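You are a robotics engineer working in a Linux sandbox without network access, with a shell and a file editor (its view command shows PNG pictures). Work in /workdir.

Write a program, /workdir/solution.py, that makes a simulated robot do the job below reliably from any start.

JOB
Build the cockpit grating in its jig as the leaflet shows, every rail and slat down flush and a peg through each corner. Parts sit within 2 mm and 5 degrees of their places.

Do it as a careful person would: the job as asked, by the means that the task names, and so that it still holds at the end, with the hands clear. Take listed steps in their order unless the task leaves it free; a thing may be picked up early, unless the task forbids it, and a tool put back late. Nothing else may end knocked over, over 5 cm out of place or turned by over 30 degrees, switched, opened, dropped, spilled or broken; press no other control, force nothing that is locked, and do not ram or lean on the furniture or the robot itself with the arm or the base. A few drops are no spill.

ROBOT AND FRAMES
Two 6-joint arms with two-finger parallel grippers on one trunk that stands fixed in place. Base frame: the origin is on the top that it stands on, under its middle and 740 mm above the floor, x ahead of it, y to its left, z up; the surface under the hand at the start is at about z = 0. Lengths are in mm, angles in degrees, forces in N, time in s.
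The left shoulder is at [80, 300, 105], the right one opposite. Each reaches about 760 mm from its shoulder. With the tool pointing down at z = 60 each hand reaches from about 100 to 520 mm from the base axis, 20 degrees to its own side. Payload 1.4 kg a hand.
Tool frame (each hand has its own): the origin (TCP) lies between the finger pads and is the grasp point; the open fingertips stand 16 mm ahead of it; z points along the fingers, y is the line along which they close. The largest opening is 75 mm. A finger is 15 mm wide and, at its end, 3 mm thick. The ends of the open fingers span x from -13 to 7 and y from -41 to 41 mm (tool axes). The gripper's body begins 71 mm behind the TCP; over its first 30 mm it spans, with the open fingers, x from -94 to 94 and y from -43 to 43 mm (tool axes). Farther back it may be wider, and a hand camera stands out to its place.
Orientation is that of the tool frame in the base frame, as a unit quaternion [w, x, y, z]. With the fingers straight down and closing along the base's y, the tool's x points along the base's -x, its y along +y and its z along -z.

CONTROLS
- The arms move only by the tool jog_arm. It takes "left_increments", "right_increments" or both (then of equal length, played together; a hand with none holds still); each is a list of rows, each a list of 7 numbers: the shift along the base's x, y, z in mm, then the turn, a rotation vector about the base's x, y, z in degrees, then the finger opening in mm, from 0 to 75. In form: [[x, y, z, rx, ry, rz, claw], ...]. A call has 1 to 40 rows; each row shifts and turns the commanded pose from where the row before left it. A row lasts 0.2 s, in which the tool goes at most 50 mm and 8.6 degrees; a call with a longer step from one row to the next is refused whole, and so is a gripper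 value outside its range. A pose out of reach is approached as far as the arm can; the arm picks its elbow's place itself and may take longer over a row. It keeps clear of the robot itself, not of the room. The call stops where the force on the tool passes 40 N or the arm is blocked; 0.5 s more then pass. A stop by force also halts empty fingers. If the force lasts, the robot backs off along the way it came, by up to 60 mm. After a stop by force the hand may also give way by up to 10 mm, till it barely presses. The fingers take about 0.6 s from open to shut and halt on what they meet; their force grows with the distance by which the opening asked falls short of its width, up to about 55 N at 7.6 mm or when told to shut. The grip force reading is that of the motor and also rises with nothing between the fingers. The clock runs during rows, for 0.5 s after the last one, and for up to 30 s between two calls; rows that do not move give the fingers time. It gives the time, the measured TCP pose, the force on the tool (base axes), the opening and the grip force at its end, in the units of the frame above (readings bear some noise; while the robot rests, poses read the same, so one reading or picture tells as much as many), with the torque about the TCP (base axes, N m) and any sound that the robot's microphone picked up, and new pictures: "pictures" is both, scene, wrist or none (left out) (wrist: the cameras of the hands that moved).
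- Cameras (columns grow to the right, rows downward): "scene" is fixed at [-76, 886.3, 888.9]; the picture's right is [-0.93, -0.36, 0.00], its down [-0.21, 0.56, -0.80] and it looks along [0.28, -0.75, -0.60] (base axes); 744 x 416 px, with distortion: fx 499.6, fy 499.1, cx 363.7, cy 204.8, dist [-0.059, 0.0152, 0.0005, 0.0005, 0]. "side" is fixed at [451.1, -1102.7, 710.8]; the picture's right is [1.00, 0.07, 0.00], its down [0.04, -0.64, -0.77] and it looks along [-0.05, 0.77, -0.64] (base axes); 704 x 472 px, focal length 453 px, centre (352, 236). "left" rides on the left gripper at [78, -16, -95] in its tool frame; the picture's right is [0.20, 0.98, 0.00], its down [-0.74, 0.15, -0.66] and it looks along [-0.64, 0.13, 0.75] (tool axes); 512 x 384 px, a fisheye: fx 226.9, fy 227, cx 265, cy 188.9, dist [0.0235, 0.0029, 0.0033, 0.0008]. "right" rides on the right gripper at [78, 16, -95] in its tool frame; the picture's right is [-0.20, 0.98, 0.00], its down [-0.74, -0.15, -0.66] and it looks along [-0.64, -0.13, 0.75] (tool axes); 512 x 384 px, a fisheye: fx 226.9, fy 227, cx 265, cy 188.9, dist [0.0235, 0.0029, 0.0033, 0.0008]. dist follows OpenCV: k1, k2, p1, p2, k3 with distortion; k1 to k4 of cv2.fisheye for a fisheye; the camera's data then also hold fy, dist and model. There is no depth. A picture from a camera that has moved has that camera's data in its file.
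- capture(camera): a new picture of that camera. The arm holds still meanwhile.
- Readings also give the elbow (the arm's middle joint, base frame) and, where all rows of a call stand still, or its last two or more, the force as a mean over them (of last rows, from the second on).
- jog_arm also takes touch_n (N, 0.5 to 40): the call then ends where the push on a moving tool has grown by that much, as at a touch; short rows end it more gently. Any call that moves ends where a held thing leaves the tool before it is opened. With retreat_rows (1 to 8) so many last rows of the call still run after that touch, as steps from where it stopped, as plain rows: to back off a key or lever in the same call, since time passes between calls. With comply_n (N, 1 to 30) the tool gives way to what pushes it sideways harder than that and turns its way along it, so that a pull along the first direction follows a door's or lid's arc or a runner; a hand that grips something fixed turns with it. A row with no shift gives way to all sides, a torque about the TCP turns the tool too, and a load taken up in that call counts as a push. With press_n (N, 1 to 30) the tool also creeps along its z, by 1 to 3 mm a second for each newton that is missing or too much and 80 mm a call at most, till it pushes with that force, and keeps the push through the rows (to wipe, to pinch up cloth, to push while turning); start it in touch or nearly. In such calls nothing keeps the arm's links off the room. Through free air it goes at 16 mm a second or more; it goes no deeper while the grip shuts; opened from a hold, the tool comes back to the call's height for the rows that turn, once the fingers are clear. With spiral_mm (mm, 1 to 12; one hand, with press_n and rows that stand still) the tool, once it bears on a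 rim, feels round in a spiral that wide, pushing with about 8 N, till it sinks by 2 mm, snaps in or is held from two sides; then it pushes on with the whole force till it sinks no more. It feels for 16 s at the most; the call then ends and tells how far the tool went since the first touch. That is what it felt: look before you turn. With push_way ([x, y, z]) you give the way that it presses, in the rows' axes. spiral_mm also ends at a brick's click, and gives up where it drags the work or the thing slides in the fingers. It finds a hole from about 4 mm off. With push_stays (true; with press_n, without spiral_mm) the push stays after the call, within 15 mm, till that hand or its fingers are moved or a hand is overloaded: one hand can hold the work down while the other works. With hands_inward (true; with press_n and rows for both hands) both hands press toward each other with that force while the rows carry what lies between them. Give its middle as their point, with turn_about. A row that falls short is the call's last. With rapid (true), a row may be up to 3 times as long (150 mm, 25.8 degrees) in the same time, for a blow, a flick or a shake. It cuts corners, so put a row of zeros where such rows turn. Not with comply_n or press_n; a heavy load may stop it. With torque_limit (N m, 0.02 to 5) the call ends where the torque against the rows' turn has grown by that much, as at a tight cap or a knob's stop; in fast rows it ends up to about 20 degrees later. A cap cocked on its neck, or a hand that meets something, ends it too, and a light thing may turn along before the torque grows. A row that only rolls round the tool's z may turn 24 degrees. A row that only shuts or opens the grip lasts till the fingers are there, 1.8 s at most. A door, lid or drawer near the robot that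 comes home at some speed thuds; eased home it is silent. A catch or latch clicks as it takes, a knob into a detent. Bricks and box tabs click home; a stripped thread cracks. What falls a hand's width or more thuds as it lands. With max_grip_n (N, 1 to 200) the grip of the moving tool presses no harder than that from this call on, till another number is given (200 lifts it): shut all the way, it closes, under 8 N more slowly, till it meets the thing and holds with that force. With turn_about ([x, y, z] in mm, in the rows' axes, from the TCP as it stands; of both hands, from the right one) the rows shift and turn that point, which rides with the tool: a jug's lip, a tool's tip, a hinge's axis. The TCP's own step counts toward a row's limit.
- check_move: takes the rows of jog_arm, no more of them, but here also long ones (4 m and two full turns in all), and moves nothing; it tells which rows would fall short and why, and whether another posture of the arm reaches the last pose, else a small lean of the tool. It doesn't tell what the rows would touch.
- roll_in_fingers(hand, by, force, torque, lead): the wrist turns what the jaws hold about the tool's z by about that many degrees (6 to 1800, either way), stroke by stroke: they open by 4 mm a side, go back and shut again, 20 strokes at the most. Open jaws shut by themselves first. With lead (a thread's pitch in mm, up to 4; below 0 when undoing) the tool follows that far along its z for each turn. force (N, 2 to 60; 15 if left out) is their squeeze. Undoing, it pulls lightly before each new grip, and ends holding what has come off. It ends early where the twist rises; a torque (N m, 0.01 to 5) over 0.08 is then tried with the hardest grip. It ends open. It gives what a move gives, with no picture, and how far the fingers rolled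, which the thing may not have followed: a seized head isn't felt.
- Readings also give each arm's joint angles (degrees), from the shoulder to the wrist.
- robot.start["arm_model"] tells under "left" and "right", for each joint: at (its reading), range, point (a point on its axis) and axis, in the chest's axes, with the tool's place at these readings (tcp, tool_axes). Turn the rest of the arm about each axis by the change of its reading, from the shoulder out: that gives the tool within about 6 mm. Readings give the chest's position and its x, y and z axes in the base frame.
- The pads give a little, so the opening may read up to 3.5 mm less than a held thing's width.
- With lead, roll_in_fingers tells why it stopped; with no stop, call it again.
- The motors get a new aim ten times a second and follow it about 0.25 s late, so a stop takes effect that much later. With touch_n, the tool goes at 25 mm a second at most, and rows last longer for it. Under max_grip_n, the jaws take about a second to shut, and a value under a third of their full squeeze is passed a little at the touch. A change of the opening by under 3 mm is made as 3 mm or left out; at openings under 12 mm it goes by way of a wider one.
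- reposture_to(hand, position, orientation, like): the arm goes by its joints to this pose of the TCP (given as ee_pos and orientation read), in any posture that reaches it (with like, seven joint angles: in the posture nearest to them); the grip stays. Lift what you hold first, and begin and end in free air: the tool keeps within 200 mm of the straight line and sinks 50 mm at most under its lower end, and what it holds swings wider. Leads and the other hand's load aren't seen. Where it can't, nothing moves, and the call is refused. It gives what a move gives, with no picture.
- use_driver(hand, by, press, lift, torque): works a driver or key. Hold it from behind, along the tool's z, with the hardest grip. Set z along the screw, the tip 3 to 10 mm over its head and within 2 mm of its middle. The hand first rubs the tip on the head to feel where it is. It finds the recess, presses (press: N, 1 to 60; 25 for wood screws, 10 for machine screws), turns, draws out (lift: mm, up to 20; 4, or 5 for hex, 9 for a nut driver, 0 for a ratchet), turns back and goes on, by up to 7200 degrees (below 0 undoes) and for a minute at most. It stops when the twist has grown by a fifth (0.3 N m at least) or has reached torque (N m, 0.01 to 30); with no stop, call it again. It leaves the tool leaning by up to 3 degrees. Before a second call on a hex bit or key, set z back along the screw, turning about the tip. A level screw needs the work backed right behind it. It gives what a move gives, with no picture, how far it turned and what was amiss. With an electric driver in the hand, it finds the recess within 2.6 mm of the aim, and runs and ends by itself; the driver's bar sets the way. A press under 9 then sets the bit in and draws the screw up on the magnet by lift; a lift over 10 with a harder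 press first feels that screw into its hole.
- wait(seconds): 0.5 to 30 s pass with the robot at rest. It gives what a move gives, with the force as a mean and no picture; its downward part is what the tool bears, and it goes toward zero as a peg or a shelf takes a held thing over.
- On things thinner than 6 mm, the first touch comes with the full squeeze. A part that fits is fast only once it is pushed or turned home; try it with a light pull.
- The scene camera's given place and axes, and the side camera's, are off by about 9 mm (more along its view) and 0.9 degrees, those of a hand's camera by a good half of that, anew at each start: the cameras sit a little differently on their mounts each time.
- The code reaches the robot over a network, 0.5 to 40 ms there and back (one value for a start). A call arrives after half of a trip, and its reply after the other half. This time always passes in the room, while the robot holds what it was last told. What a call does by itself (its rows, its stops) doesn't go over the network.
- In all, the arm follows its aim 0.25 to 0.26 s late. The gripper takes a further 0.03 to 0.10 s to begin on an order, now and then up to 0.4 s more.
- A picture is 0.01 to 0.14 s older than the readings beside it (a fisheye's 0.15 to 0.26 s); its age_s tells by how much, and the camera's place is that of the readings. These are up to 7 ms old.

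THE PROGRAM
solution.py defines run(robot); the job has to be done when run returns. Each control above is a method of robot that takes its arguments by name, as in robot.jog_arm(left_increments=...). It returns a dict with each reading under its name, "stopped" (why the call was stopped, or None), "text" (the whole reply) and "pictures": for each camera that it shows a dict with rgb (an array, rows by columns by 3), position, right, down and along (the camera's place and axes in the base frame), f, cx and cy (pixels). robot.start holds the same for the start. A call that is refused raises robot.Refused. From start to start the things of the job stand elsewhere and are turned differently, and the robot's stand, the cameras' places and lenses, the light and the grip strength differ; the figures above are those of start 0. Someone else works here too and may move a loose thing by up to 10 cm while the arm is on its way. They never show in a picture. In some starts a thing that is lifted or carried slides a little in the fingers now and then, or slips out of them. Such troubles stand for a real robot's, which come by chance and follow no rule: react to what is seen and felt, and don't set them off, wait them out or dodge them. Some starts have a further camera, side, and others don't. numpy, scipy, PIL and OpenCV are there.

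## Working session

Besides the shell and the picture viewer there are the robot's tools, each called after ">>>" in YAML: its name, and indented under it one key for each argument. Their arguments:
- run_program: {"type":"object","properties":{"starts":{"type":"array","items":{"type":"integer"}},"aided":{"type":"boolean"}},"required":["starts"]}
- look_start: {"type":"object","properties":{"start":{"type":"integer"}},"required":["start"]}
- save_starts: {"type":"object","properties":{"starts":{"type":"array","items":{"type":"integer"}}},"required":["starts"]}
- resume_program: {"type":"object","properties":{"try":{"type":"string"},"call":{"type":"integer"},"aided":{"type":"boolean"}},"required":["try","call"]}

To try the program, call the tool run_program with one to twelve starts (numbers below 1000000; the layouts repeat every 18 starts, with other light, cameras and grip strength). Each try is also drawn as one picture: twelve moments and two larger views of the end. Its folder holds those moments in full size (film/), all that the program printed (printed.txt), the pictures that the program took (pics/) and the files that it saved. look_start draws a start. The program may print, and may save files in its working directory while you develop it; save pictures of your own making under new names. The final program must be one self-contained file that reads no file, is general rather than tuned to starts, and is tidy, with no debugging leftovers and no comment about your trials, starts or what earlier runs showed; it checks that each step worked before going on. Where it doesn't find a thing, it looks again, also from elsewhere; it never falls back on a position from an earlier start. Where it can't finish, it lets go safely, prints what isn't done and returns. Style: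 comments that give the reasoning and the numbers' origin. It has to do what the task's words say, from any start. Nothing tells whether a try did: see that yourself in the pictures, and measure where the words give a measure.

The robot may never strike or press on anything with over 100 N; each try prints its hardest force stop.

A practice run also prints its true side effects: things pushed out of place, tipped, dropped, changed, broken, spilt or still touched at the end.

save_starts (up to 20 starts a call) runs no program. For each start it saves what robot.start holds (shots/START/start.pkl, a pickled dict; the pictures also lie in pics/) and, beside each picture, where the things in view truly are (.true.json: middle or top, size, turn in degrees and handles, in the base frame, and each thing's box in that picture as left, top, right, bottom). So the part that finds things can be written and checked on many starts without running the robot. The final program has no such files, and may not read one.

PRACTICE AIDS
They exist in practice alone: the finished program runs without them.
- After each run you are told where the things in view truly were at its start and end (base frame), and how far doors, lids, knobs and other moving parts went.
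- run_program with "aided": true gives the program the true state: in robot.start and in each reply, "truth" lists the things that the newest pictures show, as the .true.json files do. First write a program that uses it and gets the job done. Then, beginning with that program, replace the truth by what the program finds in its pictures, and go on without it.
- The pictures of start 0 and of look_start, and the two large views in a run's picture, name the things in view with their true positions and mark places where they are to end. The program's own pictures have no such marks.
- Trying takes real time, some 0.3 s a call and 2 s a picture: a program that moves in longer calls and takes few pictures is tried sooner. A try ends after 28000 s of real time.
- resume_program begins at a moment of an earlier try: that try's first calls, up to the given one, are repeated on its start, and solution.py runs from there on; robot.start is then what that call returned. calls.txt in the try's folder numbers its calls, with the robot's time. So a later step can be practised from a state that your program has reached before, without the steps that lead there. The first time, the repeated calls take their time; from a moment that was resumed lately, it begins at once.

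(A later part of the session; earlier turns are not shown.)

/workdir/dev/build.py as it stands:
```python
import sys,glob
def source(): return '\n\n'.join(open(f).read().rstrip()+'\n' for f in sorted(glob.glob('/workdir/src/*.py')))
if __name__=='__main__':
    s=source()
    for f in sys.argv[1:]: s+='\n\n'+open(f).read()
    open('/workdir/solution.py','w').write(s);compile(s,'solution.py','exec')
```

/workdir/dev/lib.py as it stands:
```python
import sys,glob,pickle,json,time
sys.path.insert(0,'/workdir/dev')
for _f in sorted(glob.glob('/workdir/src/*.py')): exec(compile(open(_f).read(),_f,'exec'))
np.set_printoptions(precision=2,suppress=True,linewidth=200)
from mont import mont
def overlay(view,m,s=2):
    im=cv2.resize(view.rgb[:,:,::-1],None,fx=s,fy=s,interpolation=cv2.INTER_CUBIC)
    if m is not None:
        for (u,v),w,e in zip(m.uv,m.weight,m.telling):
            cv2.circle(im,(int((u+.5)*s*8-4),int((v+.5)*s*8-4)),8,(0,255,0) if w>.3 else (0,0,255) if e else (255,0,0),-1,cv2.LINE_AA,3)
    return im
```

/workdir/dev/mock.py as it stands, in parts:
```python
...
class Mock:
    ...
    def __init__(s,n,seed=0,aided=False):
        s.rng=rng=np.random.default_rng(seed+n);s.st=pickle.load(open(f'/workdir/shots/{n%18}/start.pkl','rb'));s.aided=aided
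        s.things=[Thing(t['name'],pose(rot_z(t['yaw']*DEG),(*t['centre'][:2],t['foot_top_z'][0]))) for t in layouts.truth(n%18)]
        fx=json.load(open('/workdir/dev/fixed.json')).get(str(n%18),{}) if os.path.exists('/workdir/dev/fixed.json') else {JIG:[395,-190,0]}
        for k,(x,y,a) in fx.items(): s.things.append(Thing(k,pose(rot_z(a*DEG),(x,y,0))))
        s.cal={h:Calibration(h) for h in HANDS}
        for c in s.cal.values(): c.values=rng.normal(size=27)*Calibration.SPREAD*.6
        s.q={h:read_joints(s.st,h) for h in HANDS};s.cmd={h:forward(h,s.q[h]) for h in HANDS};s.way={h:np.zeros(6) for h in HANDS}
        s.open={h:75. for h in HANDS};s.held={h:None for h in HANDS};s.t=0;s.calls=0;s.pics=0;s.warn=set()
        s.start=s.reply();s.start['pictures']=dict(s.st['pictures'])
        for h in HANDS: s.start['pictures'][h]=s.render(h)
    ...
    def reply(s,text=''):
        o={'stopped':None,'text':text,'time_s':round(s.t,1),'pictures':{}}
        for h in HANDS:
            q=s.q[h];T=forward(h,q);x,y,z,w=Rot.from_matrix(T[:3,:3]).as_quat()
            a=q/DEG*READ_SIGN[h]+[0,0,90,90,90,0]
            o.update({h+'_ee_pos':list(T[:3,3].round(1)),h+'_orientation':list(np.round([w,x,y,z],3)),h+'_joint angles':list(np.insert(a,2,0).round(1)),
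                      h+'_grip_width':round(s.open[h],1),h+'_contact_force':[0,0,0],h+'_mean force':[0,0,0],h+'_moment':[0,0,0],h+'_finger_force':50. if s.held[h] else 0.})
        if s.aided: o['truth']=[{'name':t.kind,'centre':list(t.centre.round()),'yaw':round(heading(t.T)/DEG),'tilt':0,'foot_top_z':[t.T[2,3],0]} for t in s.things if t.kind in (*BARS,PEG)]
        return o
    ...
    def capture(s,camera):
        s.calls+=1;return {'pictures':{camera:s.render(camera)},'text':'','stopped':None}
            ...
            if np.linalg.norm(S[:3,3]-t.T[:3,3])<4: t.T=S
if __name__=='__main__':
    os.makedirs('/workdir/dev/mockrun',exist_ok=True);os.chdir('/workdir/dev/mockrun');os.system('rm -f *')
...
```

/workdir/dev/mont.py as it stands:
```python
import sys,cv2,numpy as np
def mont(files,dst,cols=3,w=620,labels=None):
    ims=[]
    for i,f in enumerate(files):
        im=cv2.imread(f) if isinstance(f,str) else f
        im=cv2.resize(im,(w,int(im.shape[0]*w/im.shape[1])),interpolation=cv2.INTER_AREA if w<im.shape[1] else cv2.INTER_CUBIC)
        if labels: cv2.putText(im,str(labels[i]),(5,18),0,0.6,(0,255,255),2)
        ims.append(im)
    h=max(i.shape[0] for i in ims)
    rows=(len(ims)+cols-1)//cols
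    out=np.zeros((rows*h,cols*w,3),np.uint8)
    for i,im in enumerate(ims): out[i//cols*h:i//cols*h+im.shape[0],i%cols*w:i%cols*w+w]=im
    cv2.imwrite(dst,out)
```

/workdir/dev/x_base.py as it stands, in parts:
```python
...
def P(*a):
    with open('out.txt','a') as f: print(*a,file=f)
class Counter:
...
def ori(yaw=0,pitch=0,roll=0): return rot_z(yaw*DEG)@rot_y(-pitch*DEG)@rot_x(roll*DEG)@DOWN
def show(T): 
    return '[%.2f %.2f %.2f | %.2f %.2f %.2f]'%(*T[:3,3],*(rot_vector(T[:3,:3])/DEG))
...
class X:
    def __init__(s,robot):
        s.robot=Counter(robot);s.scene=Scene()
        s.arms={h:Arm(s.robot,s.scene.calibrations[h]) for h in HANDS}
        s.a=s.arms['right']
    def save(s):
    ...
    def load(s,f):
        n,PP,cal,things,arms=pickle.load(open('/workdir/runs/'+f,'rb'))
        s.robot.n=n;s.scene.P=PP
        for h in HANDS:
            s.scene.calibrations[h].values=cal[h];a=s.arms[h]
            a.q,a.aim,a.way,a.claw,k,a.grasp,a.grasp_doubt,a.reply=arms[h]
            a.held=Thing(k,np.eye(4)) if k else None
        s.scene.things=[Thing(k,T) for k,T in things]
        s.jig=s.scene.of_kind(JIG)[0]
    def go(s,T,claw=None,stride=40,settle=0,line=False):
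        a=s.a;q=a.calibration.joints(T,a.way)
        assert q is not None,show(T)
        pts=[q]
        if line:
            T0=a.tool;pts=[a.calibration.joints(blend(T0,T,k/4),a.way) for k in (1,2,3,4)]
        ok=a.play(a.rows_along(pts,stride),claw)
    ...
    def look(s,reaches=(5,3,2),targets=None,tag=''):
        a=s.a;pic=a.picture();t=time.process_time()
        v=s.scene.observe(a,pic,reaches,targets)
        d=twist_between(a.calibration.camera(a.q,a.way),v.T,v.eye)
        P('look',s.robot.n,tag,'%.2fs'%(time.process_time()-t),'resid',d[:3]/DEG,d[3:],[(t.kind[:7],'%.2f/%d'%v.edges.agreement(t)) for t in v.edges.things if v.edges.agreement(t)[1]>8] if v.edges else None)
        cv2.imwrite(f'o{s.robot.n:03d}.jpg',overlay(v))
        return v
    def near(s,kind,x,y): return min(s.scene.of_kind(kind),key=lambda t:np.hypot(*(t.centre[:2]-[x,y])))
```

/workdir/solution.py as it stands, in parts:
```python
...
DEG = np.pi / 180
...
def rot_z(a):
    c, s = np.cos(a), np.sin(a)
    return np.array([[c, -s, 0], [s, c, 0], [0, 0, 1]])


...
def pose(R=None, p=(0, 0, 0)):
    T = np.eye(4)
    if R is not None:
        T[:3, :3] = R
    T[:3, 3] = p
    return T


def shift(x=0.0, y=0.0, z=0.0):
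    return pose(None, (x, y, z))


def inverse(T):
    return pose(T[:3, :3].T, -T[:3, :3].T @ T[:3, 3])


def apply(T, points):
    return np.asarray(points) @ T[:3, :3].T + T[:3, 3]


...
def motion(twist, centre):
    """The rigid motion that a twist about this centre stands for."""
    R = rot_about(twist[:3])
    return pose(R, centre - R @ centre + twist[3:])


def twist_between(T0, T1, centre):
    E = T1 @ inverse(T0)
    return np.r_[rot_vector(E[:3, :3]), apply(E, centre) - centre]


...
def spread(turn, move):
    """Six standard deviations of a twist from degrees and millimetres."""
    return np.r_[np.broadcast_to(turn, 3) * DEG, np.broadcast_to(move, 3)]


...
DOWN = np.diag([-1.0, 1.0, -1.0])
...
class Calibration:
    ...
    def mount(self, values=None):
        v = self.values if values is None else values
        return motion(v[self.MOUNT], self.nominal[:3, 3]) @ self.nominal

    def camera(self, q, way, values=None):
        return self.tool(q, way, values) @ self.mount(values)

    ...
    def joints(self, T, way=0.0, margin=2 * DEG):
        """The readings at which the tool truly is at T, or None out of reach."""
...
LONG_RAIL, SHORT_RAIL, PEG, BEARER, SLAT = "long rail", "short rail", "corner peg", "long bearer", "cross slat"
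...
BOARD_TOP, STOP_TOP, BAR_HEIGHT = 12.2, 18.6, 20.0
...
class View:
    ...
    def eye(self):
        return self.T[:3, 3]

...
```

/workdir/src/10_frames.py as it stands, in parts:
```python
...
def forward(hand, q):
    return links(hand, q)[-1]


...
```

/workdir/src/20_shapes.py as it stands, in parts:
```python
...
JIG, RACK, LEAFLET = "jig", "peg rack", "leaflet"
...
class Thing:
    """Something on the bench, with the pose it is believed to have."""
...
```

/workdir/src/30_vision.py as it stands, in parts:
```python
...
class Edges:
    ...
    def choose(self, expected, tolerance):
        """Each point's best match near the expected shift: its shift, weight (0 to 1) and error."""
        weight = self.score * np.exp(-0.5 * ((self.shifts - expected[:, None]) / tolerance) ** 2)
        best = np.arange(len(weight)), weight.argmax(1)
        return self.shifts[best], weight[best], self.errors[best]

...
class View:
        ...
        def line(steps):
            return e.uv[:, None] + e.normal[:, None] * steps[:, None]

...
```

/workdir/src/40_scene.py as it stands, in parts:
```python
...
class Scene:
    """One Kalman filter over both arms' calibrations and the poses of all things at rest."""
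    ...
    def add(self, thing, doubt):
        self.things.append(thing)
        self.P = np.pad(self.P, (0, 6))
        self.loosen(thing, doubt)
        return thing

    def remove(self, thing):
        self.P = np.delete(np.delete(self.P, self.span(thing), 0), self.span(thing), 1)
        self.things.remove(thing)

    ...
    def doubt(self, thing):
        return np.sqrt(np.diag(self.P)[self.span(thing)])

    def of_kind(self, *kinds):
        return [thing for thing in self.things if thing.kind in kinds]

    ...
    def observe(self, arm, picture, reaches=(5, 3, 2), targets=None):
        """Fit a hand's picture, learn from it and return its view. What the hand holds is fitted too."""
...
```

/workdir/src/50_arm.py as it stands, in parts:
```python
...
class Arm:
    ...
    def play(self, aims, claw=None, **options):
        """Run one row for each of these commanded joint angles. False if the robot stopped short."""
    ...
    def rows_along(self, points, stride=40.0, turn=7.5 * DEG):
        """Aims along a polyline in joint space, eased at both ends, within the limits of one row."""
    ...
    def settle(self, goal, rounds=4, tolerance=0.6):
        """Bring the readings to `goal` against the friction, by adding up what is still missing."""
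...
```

```bash
cd /workdir && cat $(ls -d runs/* | tail -1)/out.txt | cut -c1-200
```

```text
look 2 (400, -190, 140) 0.44s resid [ 0.01  0.01 -0.01] [-0.18 -0.05  0.  ] [('jig', '0.90/271'), ('long ra', '0.81/235'), ('long ra', '0.93/178'), ('short r', '0.90/152'), ('corner ', '0.56/27'), ('c
look 4 (420, -230, 110) 0.24s resid [0.01 0.   0.02] [-0.02 -0.01 -0.06] [('jig', '0.87/277'), ('long ra', '0.84/234'), ('long ra', '0.93/125'), ('long be', '0.74/154'), ('long be', '0.75/164'), ('lon
look 6 (420, -150, 100) 0.15s resid [-0.02  0.   -0.01] [ 0.02  0.04 -0.03] [('jig', '0.84/524'), ('long ra', '0.80/67'), ('short r', '0.78/163'), ('corner ', '0.88/31'), ('corner ', '0.87/13'), ('cro
look 8 (350, -280, 80) 0.12s resid [ 0.01  0.03 -0.08] [ 0.34 -0.02 -0.03] [('jig', '0.88/408'), ('corner ', '0.95/42'), ('cross s', '0.66/87'), ('cross s', '0.54/86'), ('cross s', '0.76/35')]
look 10 (380, -420, 130) 0.16s resid [ 0.04 -0.    0.01] [-0.02  0.16 -0.06] [('jig', '0.83/192'), ('short r', '0.84/107'), ('short r', '0.92/190'), ('corner ', '0.58/33'), ('corner ', '0.93/36'), ('c
look 12 (380, -60, 110) 0.24s resid [-0.08 -0.02  0.03] [-0.14 -0.18  0.07] [('jig', '0.83/252'), ('long ra', '0.85/241'), ('long ra', '0.90/208'), ('long be', '0.79/136'), ('long be', '0.76/183'), ('
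look 14 (395, -190, 60) 0.22s resid [-0.02  0.01  0.09] [0.04 0.14 0.06] [('jig', '0.94/137'), ('long ra', '0.84/246'), ('long ra', '0.90/154'), ('short r', '0.86/78'), ('corner ', '0.63/30'), ('long 
tips [[202.34 163.95]
 [319.54 143.42]]
cal [-0.03  0.1   0.28  2.93 -0.38 -1.2  -0.11 -0.36] [13.6   0.83 -0.15] [ 0.04 -0.53 -0.21] [ 1.74  3.35 -8.55] [-0.    0.04  0.81  0.01 -0.15 -0.01  0.02 -0.01 -0.02 -0.05]
look 15  0.16s resid [-0.01  0.01  0.02] [ 0.19 -0.1   0.04] [('jig', '0.94/150'), ('long ra', '0.83/253'), ('long ra', '0.91/150'), ('short r', '0.86/77'), ('corner ', '0.66/25'), ('long be', '0.80/1
jig [395.28 -189.98 0.03 | -0.00 -0.00 -0.03]
SAVED at call 15 t 24.3
42 [394.49 -189.71 43.74 | -0.08 -0.21 -0.03] [-0.2   0.35 -0.06 -0.02  0.14  0.18] [0.21, -0.2, 0.35] [0.01, -0.01, -0.03] None
40 [395.42 -189.26 43.17 | 0.02 -0.48 -0.02] [-0.14  0.48  0.13 -0.04  0.12  0.16] [0.65, -0.2, 0.94] [-0.05, 0.02, 0.02] None
38 [395.71 -189.12 42.23 | 0.01 -0.57 -0.00] [-0.16  0.55  0.29 -0.18  0.16  0.16] [0.29, -0.34, 1.13] [-0.01, 0.01, 0.03] None
36 [396.24 -188.80 41.21 | 0.08 -0.69 0.07] [-0.07  0.6   0.47 -0.28  0.11  0.07] [0.24, -0.17, 1.36] [-0.01, 0.03, 0.01] None
34 [395.54 -188.99 38.21 | 0.07 -0.63 0.05] [-0.16  0.65  0.14 -0.06  0.11  0.14] [-0.05, 0.07, 1.0] [-0.03, 0.04, 0.0] None
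32 [396.00 -188.83 36.57 | 0.05 -0.58 0.06] [-0.14  0.52  0.41 -0.26  0.12  0.11] [-0.49, 0.07, 1.39] [-0.02, 0.04, -0.01] None
30 [395.94 -188.81 34.30 | 0.03 -0.54 0.10] [-0.08  0.48  0.4  -0.25  0.13  0.08] [-0.43, -0.07, 1.12] [0.02, 0.01, 0.01] None
28 [396.04 -189.41 32.33 | 0.04 -0.58 0.04] [-0.08  0.55  0.32 -0.2   0.12  0.03] [0.66, 0.55, 1.14] [0.0, 0.01, -0.04] None
26 [396.35 -189.43 31.25 | 0.04 -0.59 -0.02] [-0.2   0.56  0.52 -0.4   0.13  0.12] [0.22, 0.15, 1.07] [0.02, 0.04, -0.02] None
24 [395.99 -189.54 30.03 | 0.04 -0.59 -0.02] [-0.09  0.7   0.5  -0.51  0.13  0.1 ] [0.81, 0.48, 4.22] [0.0, 0.05, 0.03] None
look 29  0.14s resid [0.02 0.04 0.07] [-0.07 -0.06  0.32] [('jig', '0.90/186'), ('long ra', '0.80/223'), ('long ra', '0.89/108'), ('short r', '0.70/29'), ('corner ', '0.35/32'), ('long be', '0.82/59')
  seen [395.74 -189.44 30.47 | 0.09 -0.55 0.08]
18 [396.15 -189.34 29.90 | 0.12 -0.67 0.01] [-0.07  1.15  1.23 -1.65  0.07  0.07] [2.4, 0.57, 7.57] [-0.05, 0.1, 0.01] None
12 [396.00 -189.49 29.03 | 0.21 -1.10 0.02] [-0.05  2.01  1.32 -2.06  0.12  0.05] [3.3, 0.68, 11.08] [-0.09, 0.13, -0.01] None
6 [395.97 -189.53 28.71 | 0.23 -1.21 0.02] [-0.07  2.52  1.88 -3.06  0.12  0.06] [3.15, 0.48, 14.06] [-0.12, 0.18, 0.0] None
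0 [395.88 -189.47 28.32 | 0.27 -1.21 0.01] [-0.07  3.01  2.5  -4.15  0.09  0.05] [2.84, 0.54, 16.16] [-0.13, 0.22, -0.01] None
look 34  0.14s resid [0.01 0.03 0.04] [-0.21 -0.14  1.36] [('jig', '0.90/187'), ('long ra', '0.80/225'), ('long ra', '0.88/100'), ('short r', '0.66/24'), ('corner ', '0.36/33'), ('long be', '0.77/67')
  seen [395.76 -189.54 30.13 | 0.28 -1.25 0.00]
-6 [395.84 -189.55 28.32 | 0.39 -1.69 -0.04] [-0.06  4.01  2.56 -4.72  0.11  0.1 ] [2.33, -0.01, 18.98] [-0.06, 0.24, -0.01] None
-12 [395.59 -188.70 27.86 | 0.74 -1.84 0.04] [ 0.07  4.74  2.85 -5.48 -0.19 -0.01] [0.41, -0.25, 20.77] [-0.08, 0.27, 0.0] None
-18 [395.68 -188.80 27.48 | 0.75 -1.88 0.08] [-0.04  5.3   3.39 -6.53 -0.18 -0.04] [0.98, -0.76, 24.14] [-0.09, 0.3, 0.0] None
```

```bash
cd /workdir
cat >> dev/x_base.py <<'EOF'
    def grip_pose(s,thing,along,back=False,pitch=0,tip=2.5):
        # tool pose relative to the thing; camera on the thing's -x side unless back
        R=rot_z(np.pi*back)@ori(0,pitch)
        return pose(R,np.array([along,0,tip])-R@[4,0,18.3])
    def pick(s,thing,G,gap=16):
        a=s.a;w=2*thing.shape.hi[1]
        def goal(): return (thing.T if thing.kind!=PEG else shift(*thing.T[:3,3]))@G
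        s.go(shift(0,0,70)@goal(),w+gap);s.look()
        s.go(shift(0,0,28)@goal(),stride=20,settle=2);s.look()
        s.go(goal(),stride=12,settle=3,line=True)
        P('at grasp',show(inverse(goal())@a.tool))
        a.play([a.aim],0);a.play([a.aim])
        P('gripped',a.opening,a.reply[a.hand+'_finger_force'],show(inverse(goal())@a.tool))
        g=inverse(a.tool)@thing.T;c=apply(g,thing.middle)
        if thing.kind!=PEG:
            y=g[:3,1]*np.sign(g[1,1]);g=motion(np.r_[np.cross(y,[0,1,0]),0,0,0],c-g[:3,0]*(c@g[:3,0]))@g
        g[1,3]-=apply(g,thing.middle)[1]
        a.held=thing;s.scene.remove(thing);a.grasp=inverse(a.calibration.mount())@g;a.grasp_doubt=np.diag(spread(1.,1.5)**2)
        P('grasp guess',show(inverse(g)@inverse(G)))
        s.go(shift(0,0,55)@a.tool,stride=20,line=True)
        s.look();P('grasp seen ',show(inverse(a.calibration.mount()@a.grasp)@inverse(G)),np.sqrt(np.diag(a.grasp_doubt))/spread(1,1))
    def part(s): return s.resid@s.a.calibration.camera(s.a.q,s.a.way)@s.a.grasp
    resid=np.eye(4)
    def joints_for(s,T):
        a=s.a;return a.calibration.joints(inverse(s.resid)@T@inverse(a.grasp)@inverse(a.calibration.mount()),a.way)
    def carry(s,T,stride=40,settle=0):
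        q=s.joints_for(T);assert q is not None
        s.a.play(s.a.rows_along([q],stride));s.a.settle(q,settle)
    def see(s,seat,tag='seen'):
        a=s.a;v=s.look();s.resid=v.T@inverse(a.calibration.camera(a.q,a.way))
        P('   ',tag,show(inverse(s.jig.T@seat)@a.held.T),'grasp',show(a.calibration.mount()@a.grasp@inverse(pose(DOWN))))
    def servo(s,seat,off,n=3):
        for i in range(n):
            s.see(seat)
            e=twist_between(s.a.held.T,s.jig.T@seat@off,s.a.held.centre)
            if max(np.abs(e[3:5]).max(),130*abs(e[2]),60*np.abs(e[:2]).max())<.35: break
            s.a.settle(s.joints_for(s.jig.T@seat@off),4,.3)
    def report(s,seat,tag):
        o=s.a.reply;P('  ',s.robot.n,tag,show(inverse(s.jig.T@seat)@s.part()),(s.a.aim-s.a.q)/DEG,o.get(s.a.hand+'_mean force'),o['stopped'] or '')
    def release(s,gap=12,lift=45):
        a=s.a;t=a.held;t.T=s.part();a.play([a.aim],2*t.shape.hi[1]+gap);a.held=None
        s.scene.add(t,spread(1.5,2));s.resid=np.eye(4);s.go(shift(0,0,lift)@a.tool,stride=15,line=True)
        return t
    def tell(s,t,seat):
        s.look();P('RESULT',t.kind,show(inverse(s.jig.T@seat)@t.T),s.scene.doubt(t)/spread(1,1))
        c=min([k for k in s.robot.truth if k['name']==t.kind],key=lambda k:np.linalg.norm(k['centre']-t.centre));P('  truth',c['centre'],c['yaw'],c['tilt'],c['foot_top_z'])
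def seat_of(x,y,yaw): return pose(rot_z(yaw*DEG),(x,y,BOARD_TOP))
EOF
cat > dev/x2.py <<'EOF'
def run(robot):
    x=X(robot);x.load('010_start0/state_15.pkl');a=x.a
    t=x.near(LONG_RAIL,365,-28);seat=seat_of(0,90,180)
    x.pick(t,x.grip_pose(t,21,True,tip=4))
    x.carry(x.jig.T@seat@shift(0,0,35));x.see(seat)
    x.carry(x.jig.T@seat@shift(0,0,11),stride=12,settle=3)
    x.servo(seat,shift(0,0,10),4)
    x.save()
    lag=a.aim-x.joints_for(x.part())
    for z in (8,6,4,2,0,-2,-5,-8):
        q=x.joints_for(x.jig.T@seat@shift(0,0,z))+lag
        a.play([q,q,q]);x.report(seat,z)
    x.see(seat)
    q=x.joints_for(x.part())+lag;a.play([q,q])
    x.release();x.tell(t,seat);x.save()
EOF
python3 dev/build.py dev/x_base.py dev/x2.py && python3 dev/mock.py 0 aided 2>&1 | tail -5
```

```text
    ~~~~^^^^^^^^^^^^^^^^^^^^^^^^^^^^^^^^^^^^^^^^^^
  File "solution.py", line 954, in go
    assert q is not None,show(T)
           ^^^^^^^^^^^^^
AssertionError: [152.02 -645.86 153.19 | 1.33 -177.03 -14.07]
```

```bash
cd /workdir && python3 - <<'EOF'
s=open('dev/x_base.py').read()
s=s.replace("s.robot=Counter(robot);s.scene=Scene()","s.robot=Counter(robot);s.scene=Scene()\n        if 'right_grip_width' not in robot.start: s.robot.start=pickle.load(open('/workdir/shots/0/start.pkl','rb'))")
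s=s.replace("        s.jig=s.scene.of_kind(JIG)[0]\n","""        s.jig=s.scene.of_kind(JIG)[0]
        if 'MOCK' in globals():
            MOCK.things=[Thing(k,T) for k,T in things]
            for h,a in s.arms.items():
                MOCK.q[h]=a.q.copy();MOCK.cmd[h]=forward(h,a.aim);MOCK.cal[h].values=cal[h].copy();MOCK.open[h]=a.opening
                if a.held: t=Thing(a.held.kind,a.calibration.camera(a.q,a.way)@a.grasp);MOCK.things.append(t);MOCK.held[h]=(t,a.calibration.mount()@a.grasp)
""")
open('dev/x_base.py','w').write(s)
EOF
python3 dev/build.py dev/x_base.py dev/x2.py && python3 dev/mock.py 0 aided 2>&1 | tail -5
```

```text
mock done: calls 34 pics 9 sim s 30 real 3
```

>>> resume_program:
  try: "010_start0"
  call: 15
  aided: true

```text
start 0: the program ran to its end; ended at 74 s after 53 calls; force stops 0; side effects: none; picture: runs/011_start0/film.png
truly, at the start (base frame, mm): long rail middle [365.0, -28.0, 10.0], turned -177.0 degrees; long rail middle [399.0, 43.0, 10.0], turned -4.0 degrees; short rail middle [165.0, -489.0, 10.0], turned -41.0 degrees; short rail middle [312.0, -486.0, 10.0], turned -94.0 degrees; corner peg middle [218.0, -277.0, 17.0], turned -162.0 degrees; corner peg middle [394.0, -623.0, 17.0], turned 140.0 degrees; corner peg middle [243.0, -615.0, 17.0], turned 78.0 degrees; corner peg middle [552.0, -656.0, 17.0], turned -15.0 degrees; long bearer middle [495.0, 136.0, 10.0], turned 7.0 degrees; long bearer middle [483.0, 202.0, 10.0], turned 3.0 degrees; long bearer middle [319.0, 312.0, 10.0], turned -177.0 degrees; cross slat middle [753.0, -488.0, 10.0], turned 78.0 degrees; cross slat middle [440.0, -700.0, 10.0], turned 20.0 degrees; cross slat middle [450.0, -422.0, 10.0], turned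 -81.0 degrees; cross slat middle [529.0, -407.0, 10.0], turned 91.0 degrees; cross slat middle [386.0, -466.0, 10.0], turned 81.0 degrees
truly, at the end (base frame, mm): long rail middle [395.0, -100.0, 22.0], turned 180.0 degrees; long rail middle [399.0, 43.0, 10.0], turned -4.0 degrees; short rail middle [165.0, -489.0, 10.0], turned -41.0 degrees; short rail middle [312.0, -486.0, 10.0], turned -94.0 degrees; corner peg middle [218.0, -277.0, 17.0], turned -162.0 degrees; corner peg middle [394.0, -623.0, 17.0], turned 140.0 degrees; corner peg middle [243.0, -615.0, 17.0], turned 78.0 degrees; corner peg middle [552.0, -656.0, 17.0], turned -15.0 degrees; long bearer middle [495.0, 136.0, 10.0], turned 7.0 degrees; long bearer middle [483.0, 202.0, 10.0], turned 3.0 degrees; long bearer middle [319.0, 312.0, 10.0], turned -177.0 degrees; cross slat middle [753.0, -488.0, 10.0], turned 78.0 degrees; cross slat middle [440.0, -700.0, 10.0], turned 20.0 degrees; cross slat middle [450.0, -422.0, 10.0], turned -81.0 degrees; cross slat middle [529.0, -407.0, 10.0], turned 91.0 degrees; cross slat middle [386.0, -466.0, 10.0], turned 81.0 degrees
```

```bash
cd /workdir && cat $(ls -d runs/* | tail -1)/out.txt | cut -c1-170
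```

```text
look 17  0.29s resid [ 0.03 -0.01  0.07] [-0.23 -0.17 -0.04] [('jig', '0.91/472'), ('long ra', '0.87/172'), ('long ra', '0.86/163'), ('short r', '0.78/47'), ('corner ', '
look 21  0.22s resid [-0.01  0.04 -0.04] [0.2  0.08 0.06] [('jig', '0.86/347'), ('long ra', '0.84/173'), ('long ra', '0.82/151'), ('corner ', '0.33/20'), ('long be', '0.7
at grasp [2.08 -0.31 1.35 | 0.08 0.25 -0.05]
gripped 31.5 55.1 [2.20 -0.87 1.82 | 0.22 0.31 -0.12]
grasp guess [2.32 0.00 -1.91 | 0.00 -0.31 0.00]
look 29  0.23s resid [ 0.03 -0.02  0.03] [ 0.36  0.04 -0.53] [('jig', '0.89/352'), ('long ra', '0.82/173'), ('short r', '0.55/19'), ('corner ', '0.27/22'), ('long be', '0
grasp seen  [1.51 0.08 -2.34 | -0.22 0.44 0.02] [0.26 0.34 0.29 0.13 0.19 0.37]
look 31  0.20s resid [-0.01  0.03  0.05] [-0.09  0.2  -0.45] [('jig', '0.91/162'), ('long ra', '0.88/229'), ('short r', '0.77/42'), ('corner ', '0.43/24'), ('long be', '0
    seen [3.60 -2.57 27.87 | 0.87 -1.11 0.48] grasp [-18.60 0.17 20.00 | -0.51 0.37 -179.99]
look 36  0.18s resid [-0.04  0.05  0.07] [-0.25 -0.01 -0.17] [('jig', '0.84/148'), ('long ra', '0.87/209'), ('short r', '0.52/13'), ('corner ', '0.31/26'), ('long be', '0
    seen [1.46 1.72 10.24 | 0.25 -0.38 -0.11] grasp [-18.52 0.18 19.90 | -0.60 0.43 -179.95]
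look 41  0.20s resid [-0.02  0.    0.09] [-0.17  0.02 -0.09] [('jig', '0.84/143'), ('long ra', '0.89/206'), ('short r', '0.53/11'), ('corner ', '0.36/27'), ('long be', '0
    seen [-0.06 0.95 10.76 | 0.08 -0.06 -0.15] grasp [-18.51 0.18 19.90 | -0.60 0.46 -179.92]
look 46  0.20s resid [-0.03 -0.03  0.09] [-0.11  0.09 -0.05] [('jig', '0.82/149'), ('long ra', '0.87/212'), ('short r', '0.55/9'), ('corner ', '0.30/26'), ('long be', '0.
    seen [-0.67 0.55 10.59 | -0.06 0.04 0.07] grasp [-18.49 0.20 19.91 | -0.67 0.48 -179.91]
look 51  0.21s resid [ 0.04  0.01 -0.04] [ 0.16 -0.02  0.08] [('jig', '0.85/146'), ('long ra', '0.87/211'), ('short r', '0.63/11'), ('corner ', '0.41/25'), ('long be', '0
    seen [0.14 -0.42 10.69 | -0.05 -0.04 -0.29] grasp [-18.47 0.21 19.88 | -0.72 0.49 -179.89]
SAVED at call 55 t 60.9
   56 8 [0.16 -0.21 8.89 | -0.06 0.03 0.36] [ 0.06 -0.66  0.13 -0.07  0.04  0.1 ] [2.12, 0.97, -0.43] 
   57 6 [-0.11 -0.70 8.61 | -0.14 0.15 0.39] [ 0.07 -0.52  0.36 -0.32  0.03  0.11] [1.24, 0.52, 0.0] 
   58 4 [-0.43 -1.12 6.95 | -0.23 0.27 0.43] [ 0.05 -0.5   0.35 -0.22  0.    0.08] [2.08, 0.97, -0.17] 
   59 2 [-0.40 -1.09 5.33 | -0.26 0.34 0.42] [ 0.07 -0.36  0.28 -0.18  0.02  0.11] [1.4, 0.31, -0.29] 
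   60 0 [-0.43 -1.16 4.00 | -0.30 0.39 0.45] [ 0.05 -0.3   0.31 -0.23 -0.    0.06] [1.32, 0.54, -0.24] 
   61 -2 [-0.59 -1.25 3.54 | -0.32 0.46 0.44] [ 0.09 -0.15  0.49 -0.46  0.02  0.09] [1.66, 0.81, 1.39] 
   62 -5 [-0.86 -1.40 3.46 | -0.35 0.51 0.44] [ 0.04 -0.    0.93 -1.07  0.02  0.08] [1.84, 1.06, 2.75] 
   63 -8 [-0.47 -1.59 3.03 | -0.41 0.45 0.48] [ 0.12  0.18  1.27 -1.53 -0.07  0.05] [3.69, 1.37, 4.92] 
look 64  0.19s resid [ 0.01  0.05 -0.09] [ 0.22 -0.58  0.45] [('jig', '0.83/140'), ('long ra', '0.86/195'), ('corner ', '0.34/26'), ('long be', '0.79/262'), ('long be', '
    seen [-0.40 -0.80 3.44 | -0.36 0.40 0.42] grasp [-18.45 0.21 19.83 | -0.74 0.51 -179.88]
look 68  0.23s resid [ 0.03  0.01 -0.03] [ 0.01 -0.37 -0.24] [('jig', '0.85/205'), ('long ra', '0.90/219'), ('short r', '0.77/47'), ('corner ', '0.56/24'), ('long be', '0
RESULT long rail [1.38 -0.42 1.76 | -0.15 -0.72 -0.30] [0.68 0.29 0.1  0.43 0.25 0.68]
  truth [395.0, -100.0, 22.0] 180.0 0 [12.0, 32.0]
SAVED at call 68 t 73.8
```

```bash
cd /workdir && python3 -c "
from dev.mont import mont
mont(['runs/011_start0/o064.jpg','runs/011_start0/o068.jpg'],'dev/a.png',2,1000)"
```

```text
(no output)
```

View /workdir/dev/a.png

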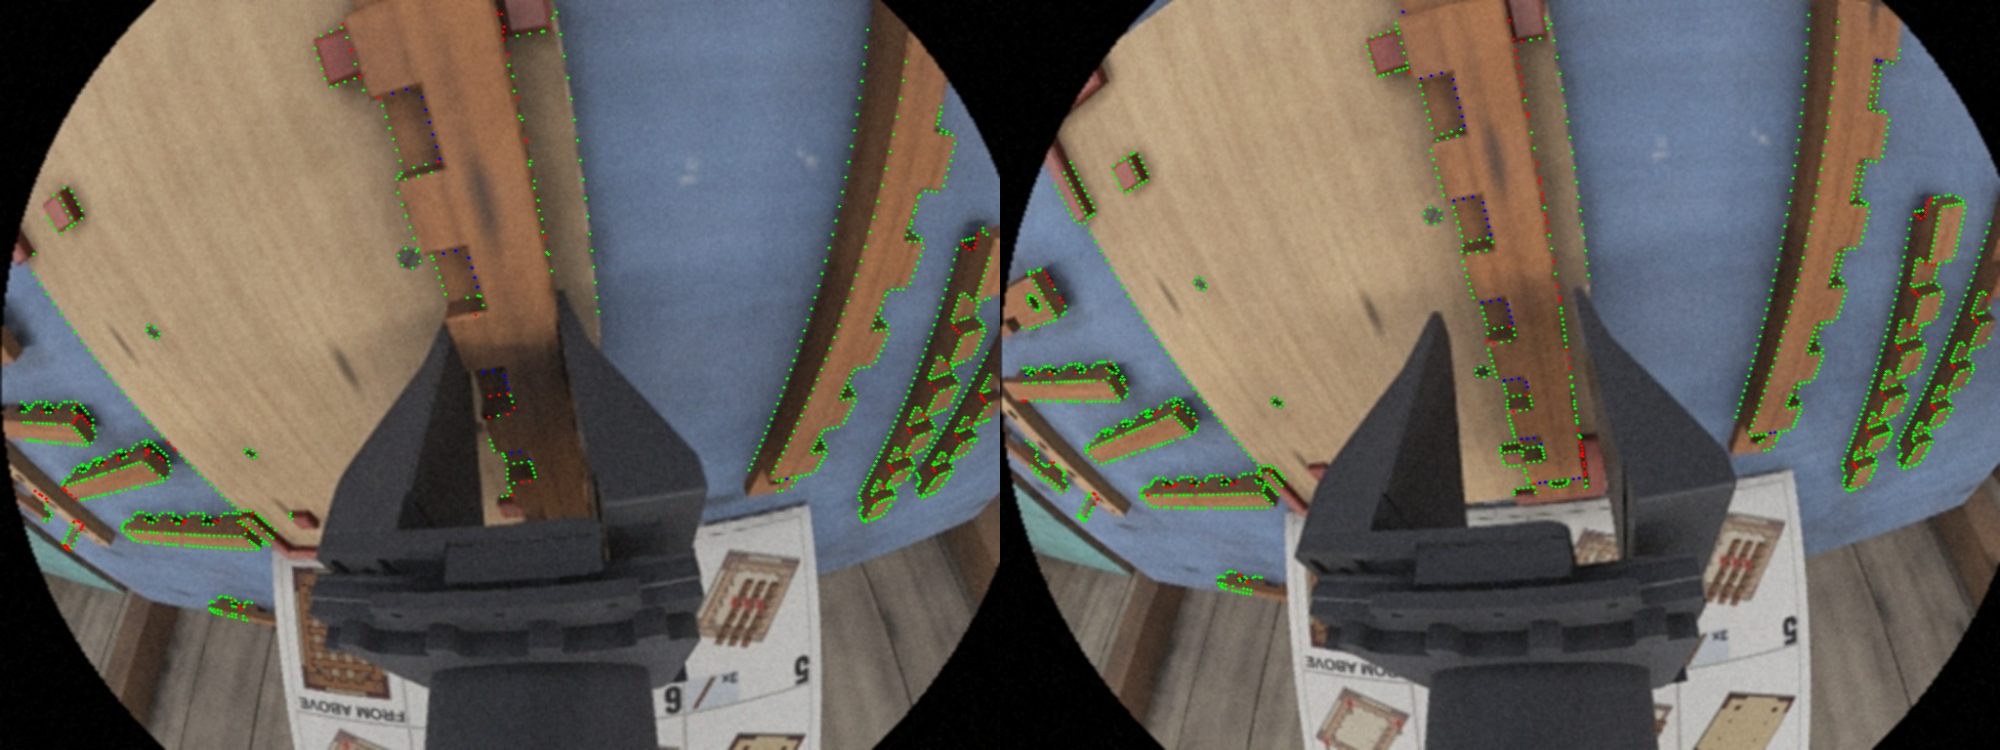

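```bash
cd /workdir && ls runs/011_start0 runs/011_start0/pics | tr '\n' ' '; tail -5 runs/011_start0/calls.txt | cut -c1-200; cat > dev/t9.py <<'EOF'
exec(open('/workdir/dev/lib.py').read());exec(open('/workdir/dev/x_base.py').read())
def P(*a): print(*a)
def loadpic(f):
    p=json.load(open(f[:-4]+'.json'));p['rgb']=cv2.imread(f)[:,:,::-1].copy();return p
class R:
    start=pickle.load(open('/workdir/shots/0/start.pkl','rb'));Refused=None
if __name__=='__main__':
    x=X(R());x.load('011_start0/state_68.pkl');a=x.a
    t=x.near(LONG_RAIL,395,-100);seat=seat_of(0,90,180)
    f=sorted(glob.glob('/workdir/runs/011_start0/pics/*right.png'))[-1];pic=loadpic(f)
    for sig in (spread(2,4),spread([.01,.01,1],[1,1,.01])):
        x.scene.remove(t);t.T=x.jig.T@seat;x.scene.add(t,sig)
        v=x.scene.observe(a,pic,(5,3,2,2));print(show(inverse(x.jig.T@seat)@t.T),x.scene.doubt(t)/spread(1,1))
    e=v.edges;k=e.things.index(t);sh,w,er=e.choose(np.zeros(len(e.uv)),1.5)
    im=cv2.resize(v.rgb[:,:,::-1],None,fx=6,fy=6,interpolation=cv2.INTER_CUBIC)
    for p,n,s_,w_ in zip(e.uv,e.normal,sh,w):
        c=(p+.5)*6;cv2.circle(im,tuple(c.astype(int)),1,(255,255,0),-1)
        if w_>.2: cv2.line(im,tuple(c.astype(int)),tuple((c+n*s_*6*5).astype(int)),(0,255,0),1)
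    cv2.imwrite('/workdir/dev/a.png',im[:1560,1000:2000])
EOF
python3 dev/t9.py
```

```text
runs/011_start0: calls.txt film film.png o017.jpg o021.jpg o029.jpg o031.jpg o036.jpg o041.jpg o046.jpg o051.jpg o064.jpg o068.jpg out.txt pics printed.txt solution.py state_55.pkl state_68.pkl  runs/011_start0/pics: 019_right.json 019_right.png 021_right.json 021_right.png 026_right.json 026_right.png 035_right.json 035_right.png 038_right.json 038_right.png 043_right.json 043_right.png 049_right.json 049_right.png 055_right.json 055_right.png 060_right.json 060_right.png 076_right.json 076_right.png 081_right.json 081_right.png 64 70.2 s capture
65 71.3 s jog_arm
66 72.3 s jog_arm
67 73.8 s jog_arm
68 73.9 s capture
[1.20 -0.33 1.38 | -0.07 -0.61 -0.29] [0.72 0.29 0.1  0.44 0.25 0.71]
[0.50 -0.04 -0.01 | -0.00 -0.00 -0.13] [0.01 0.01 0.09 0.26 0.22 0.01]
```

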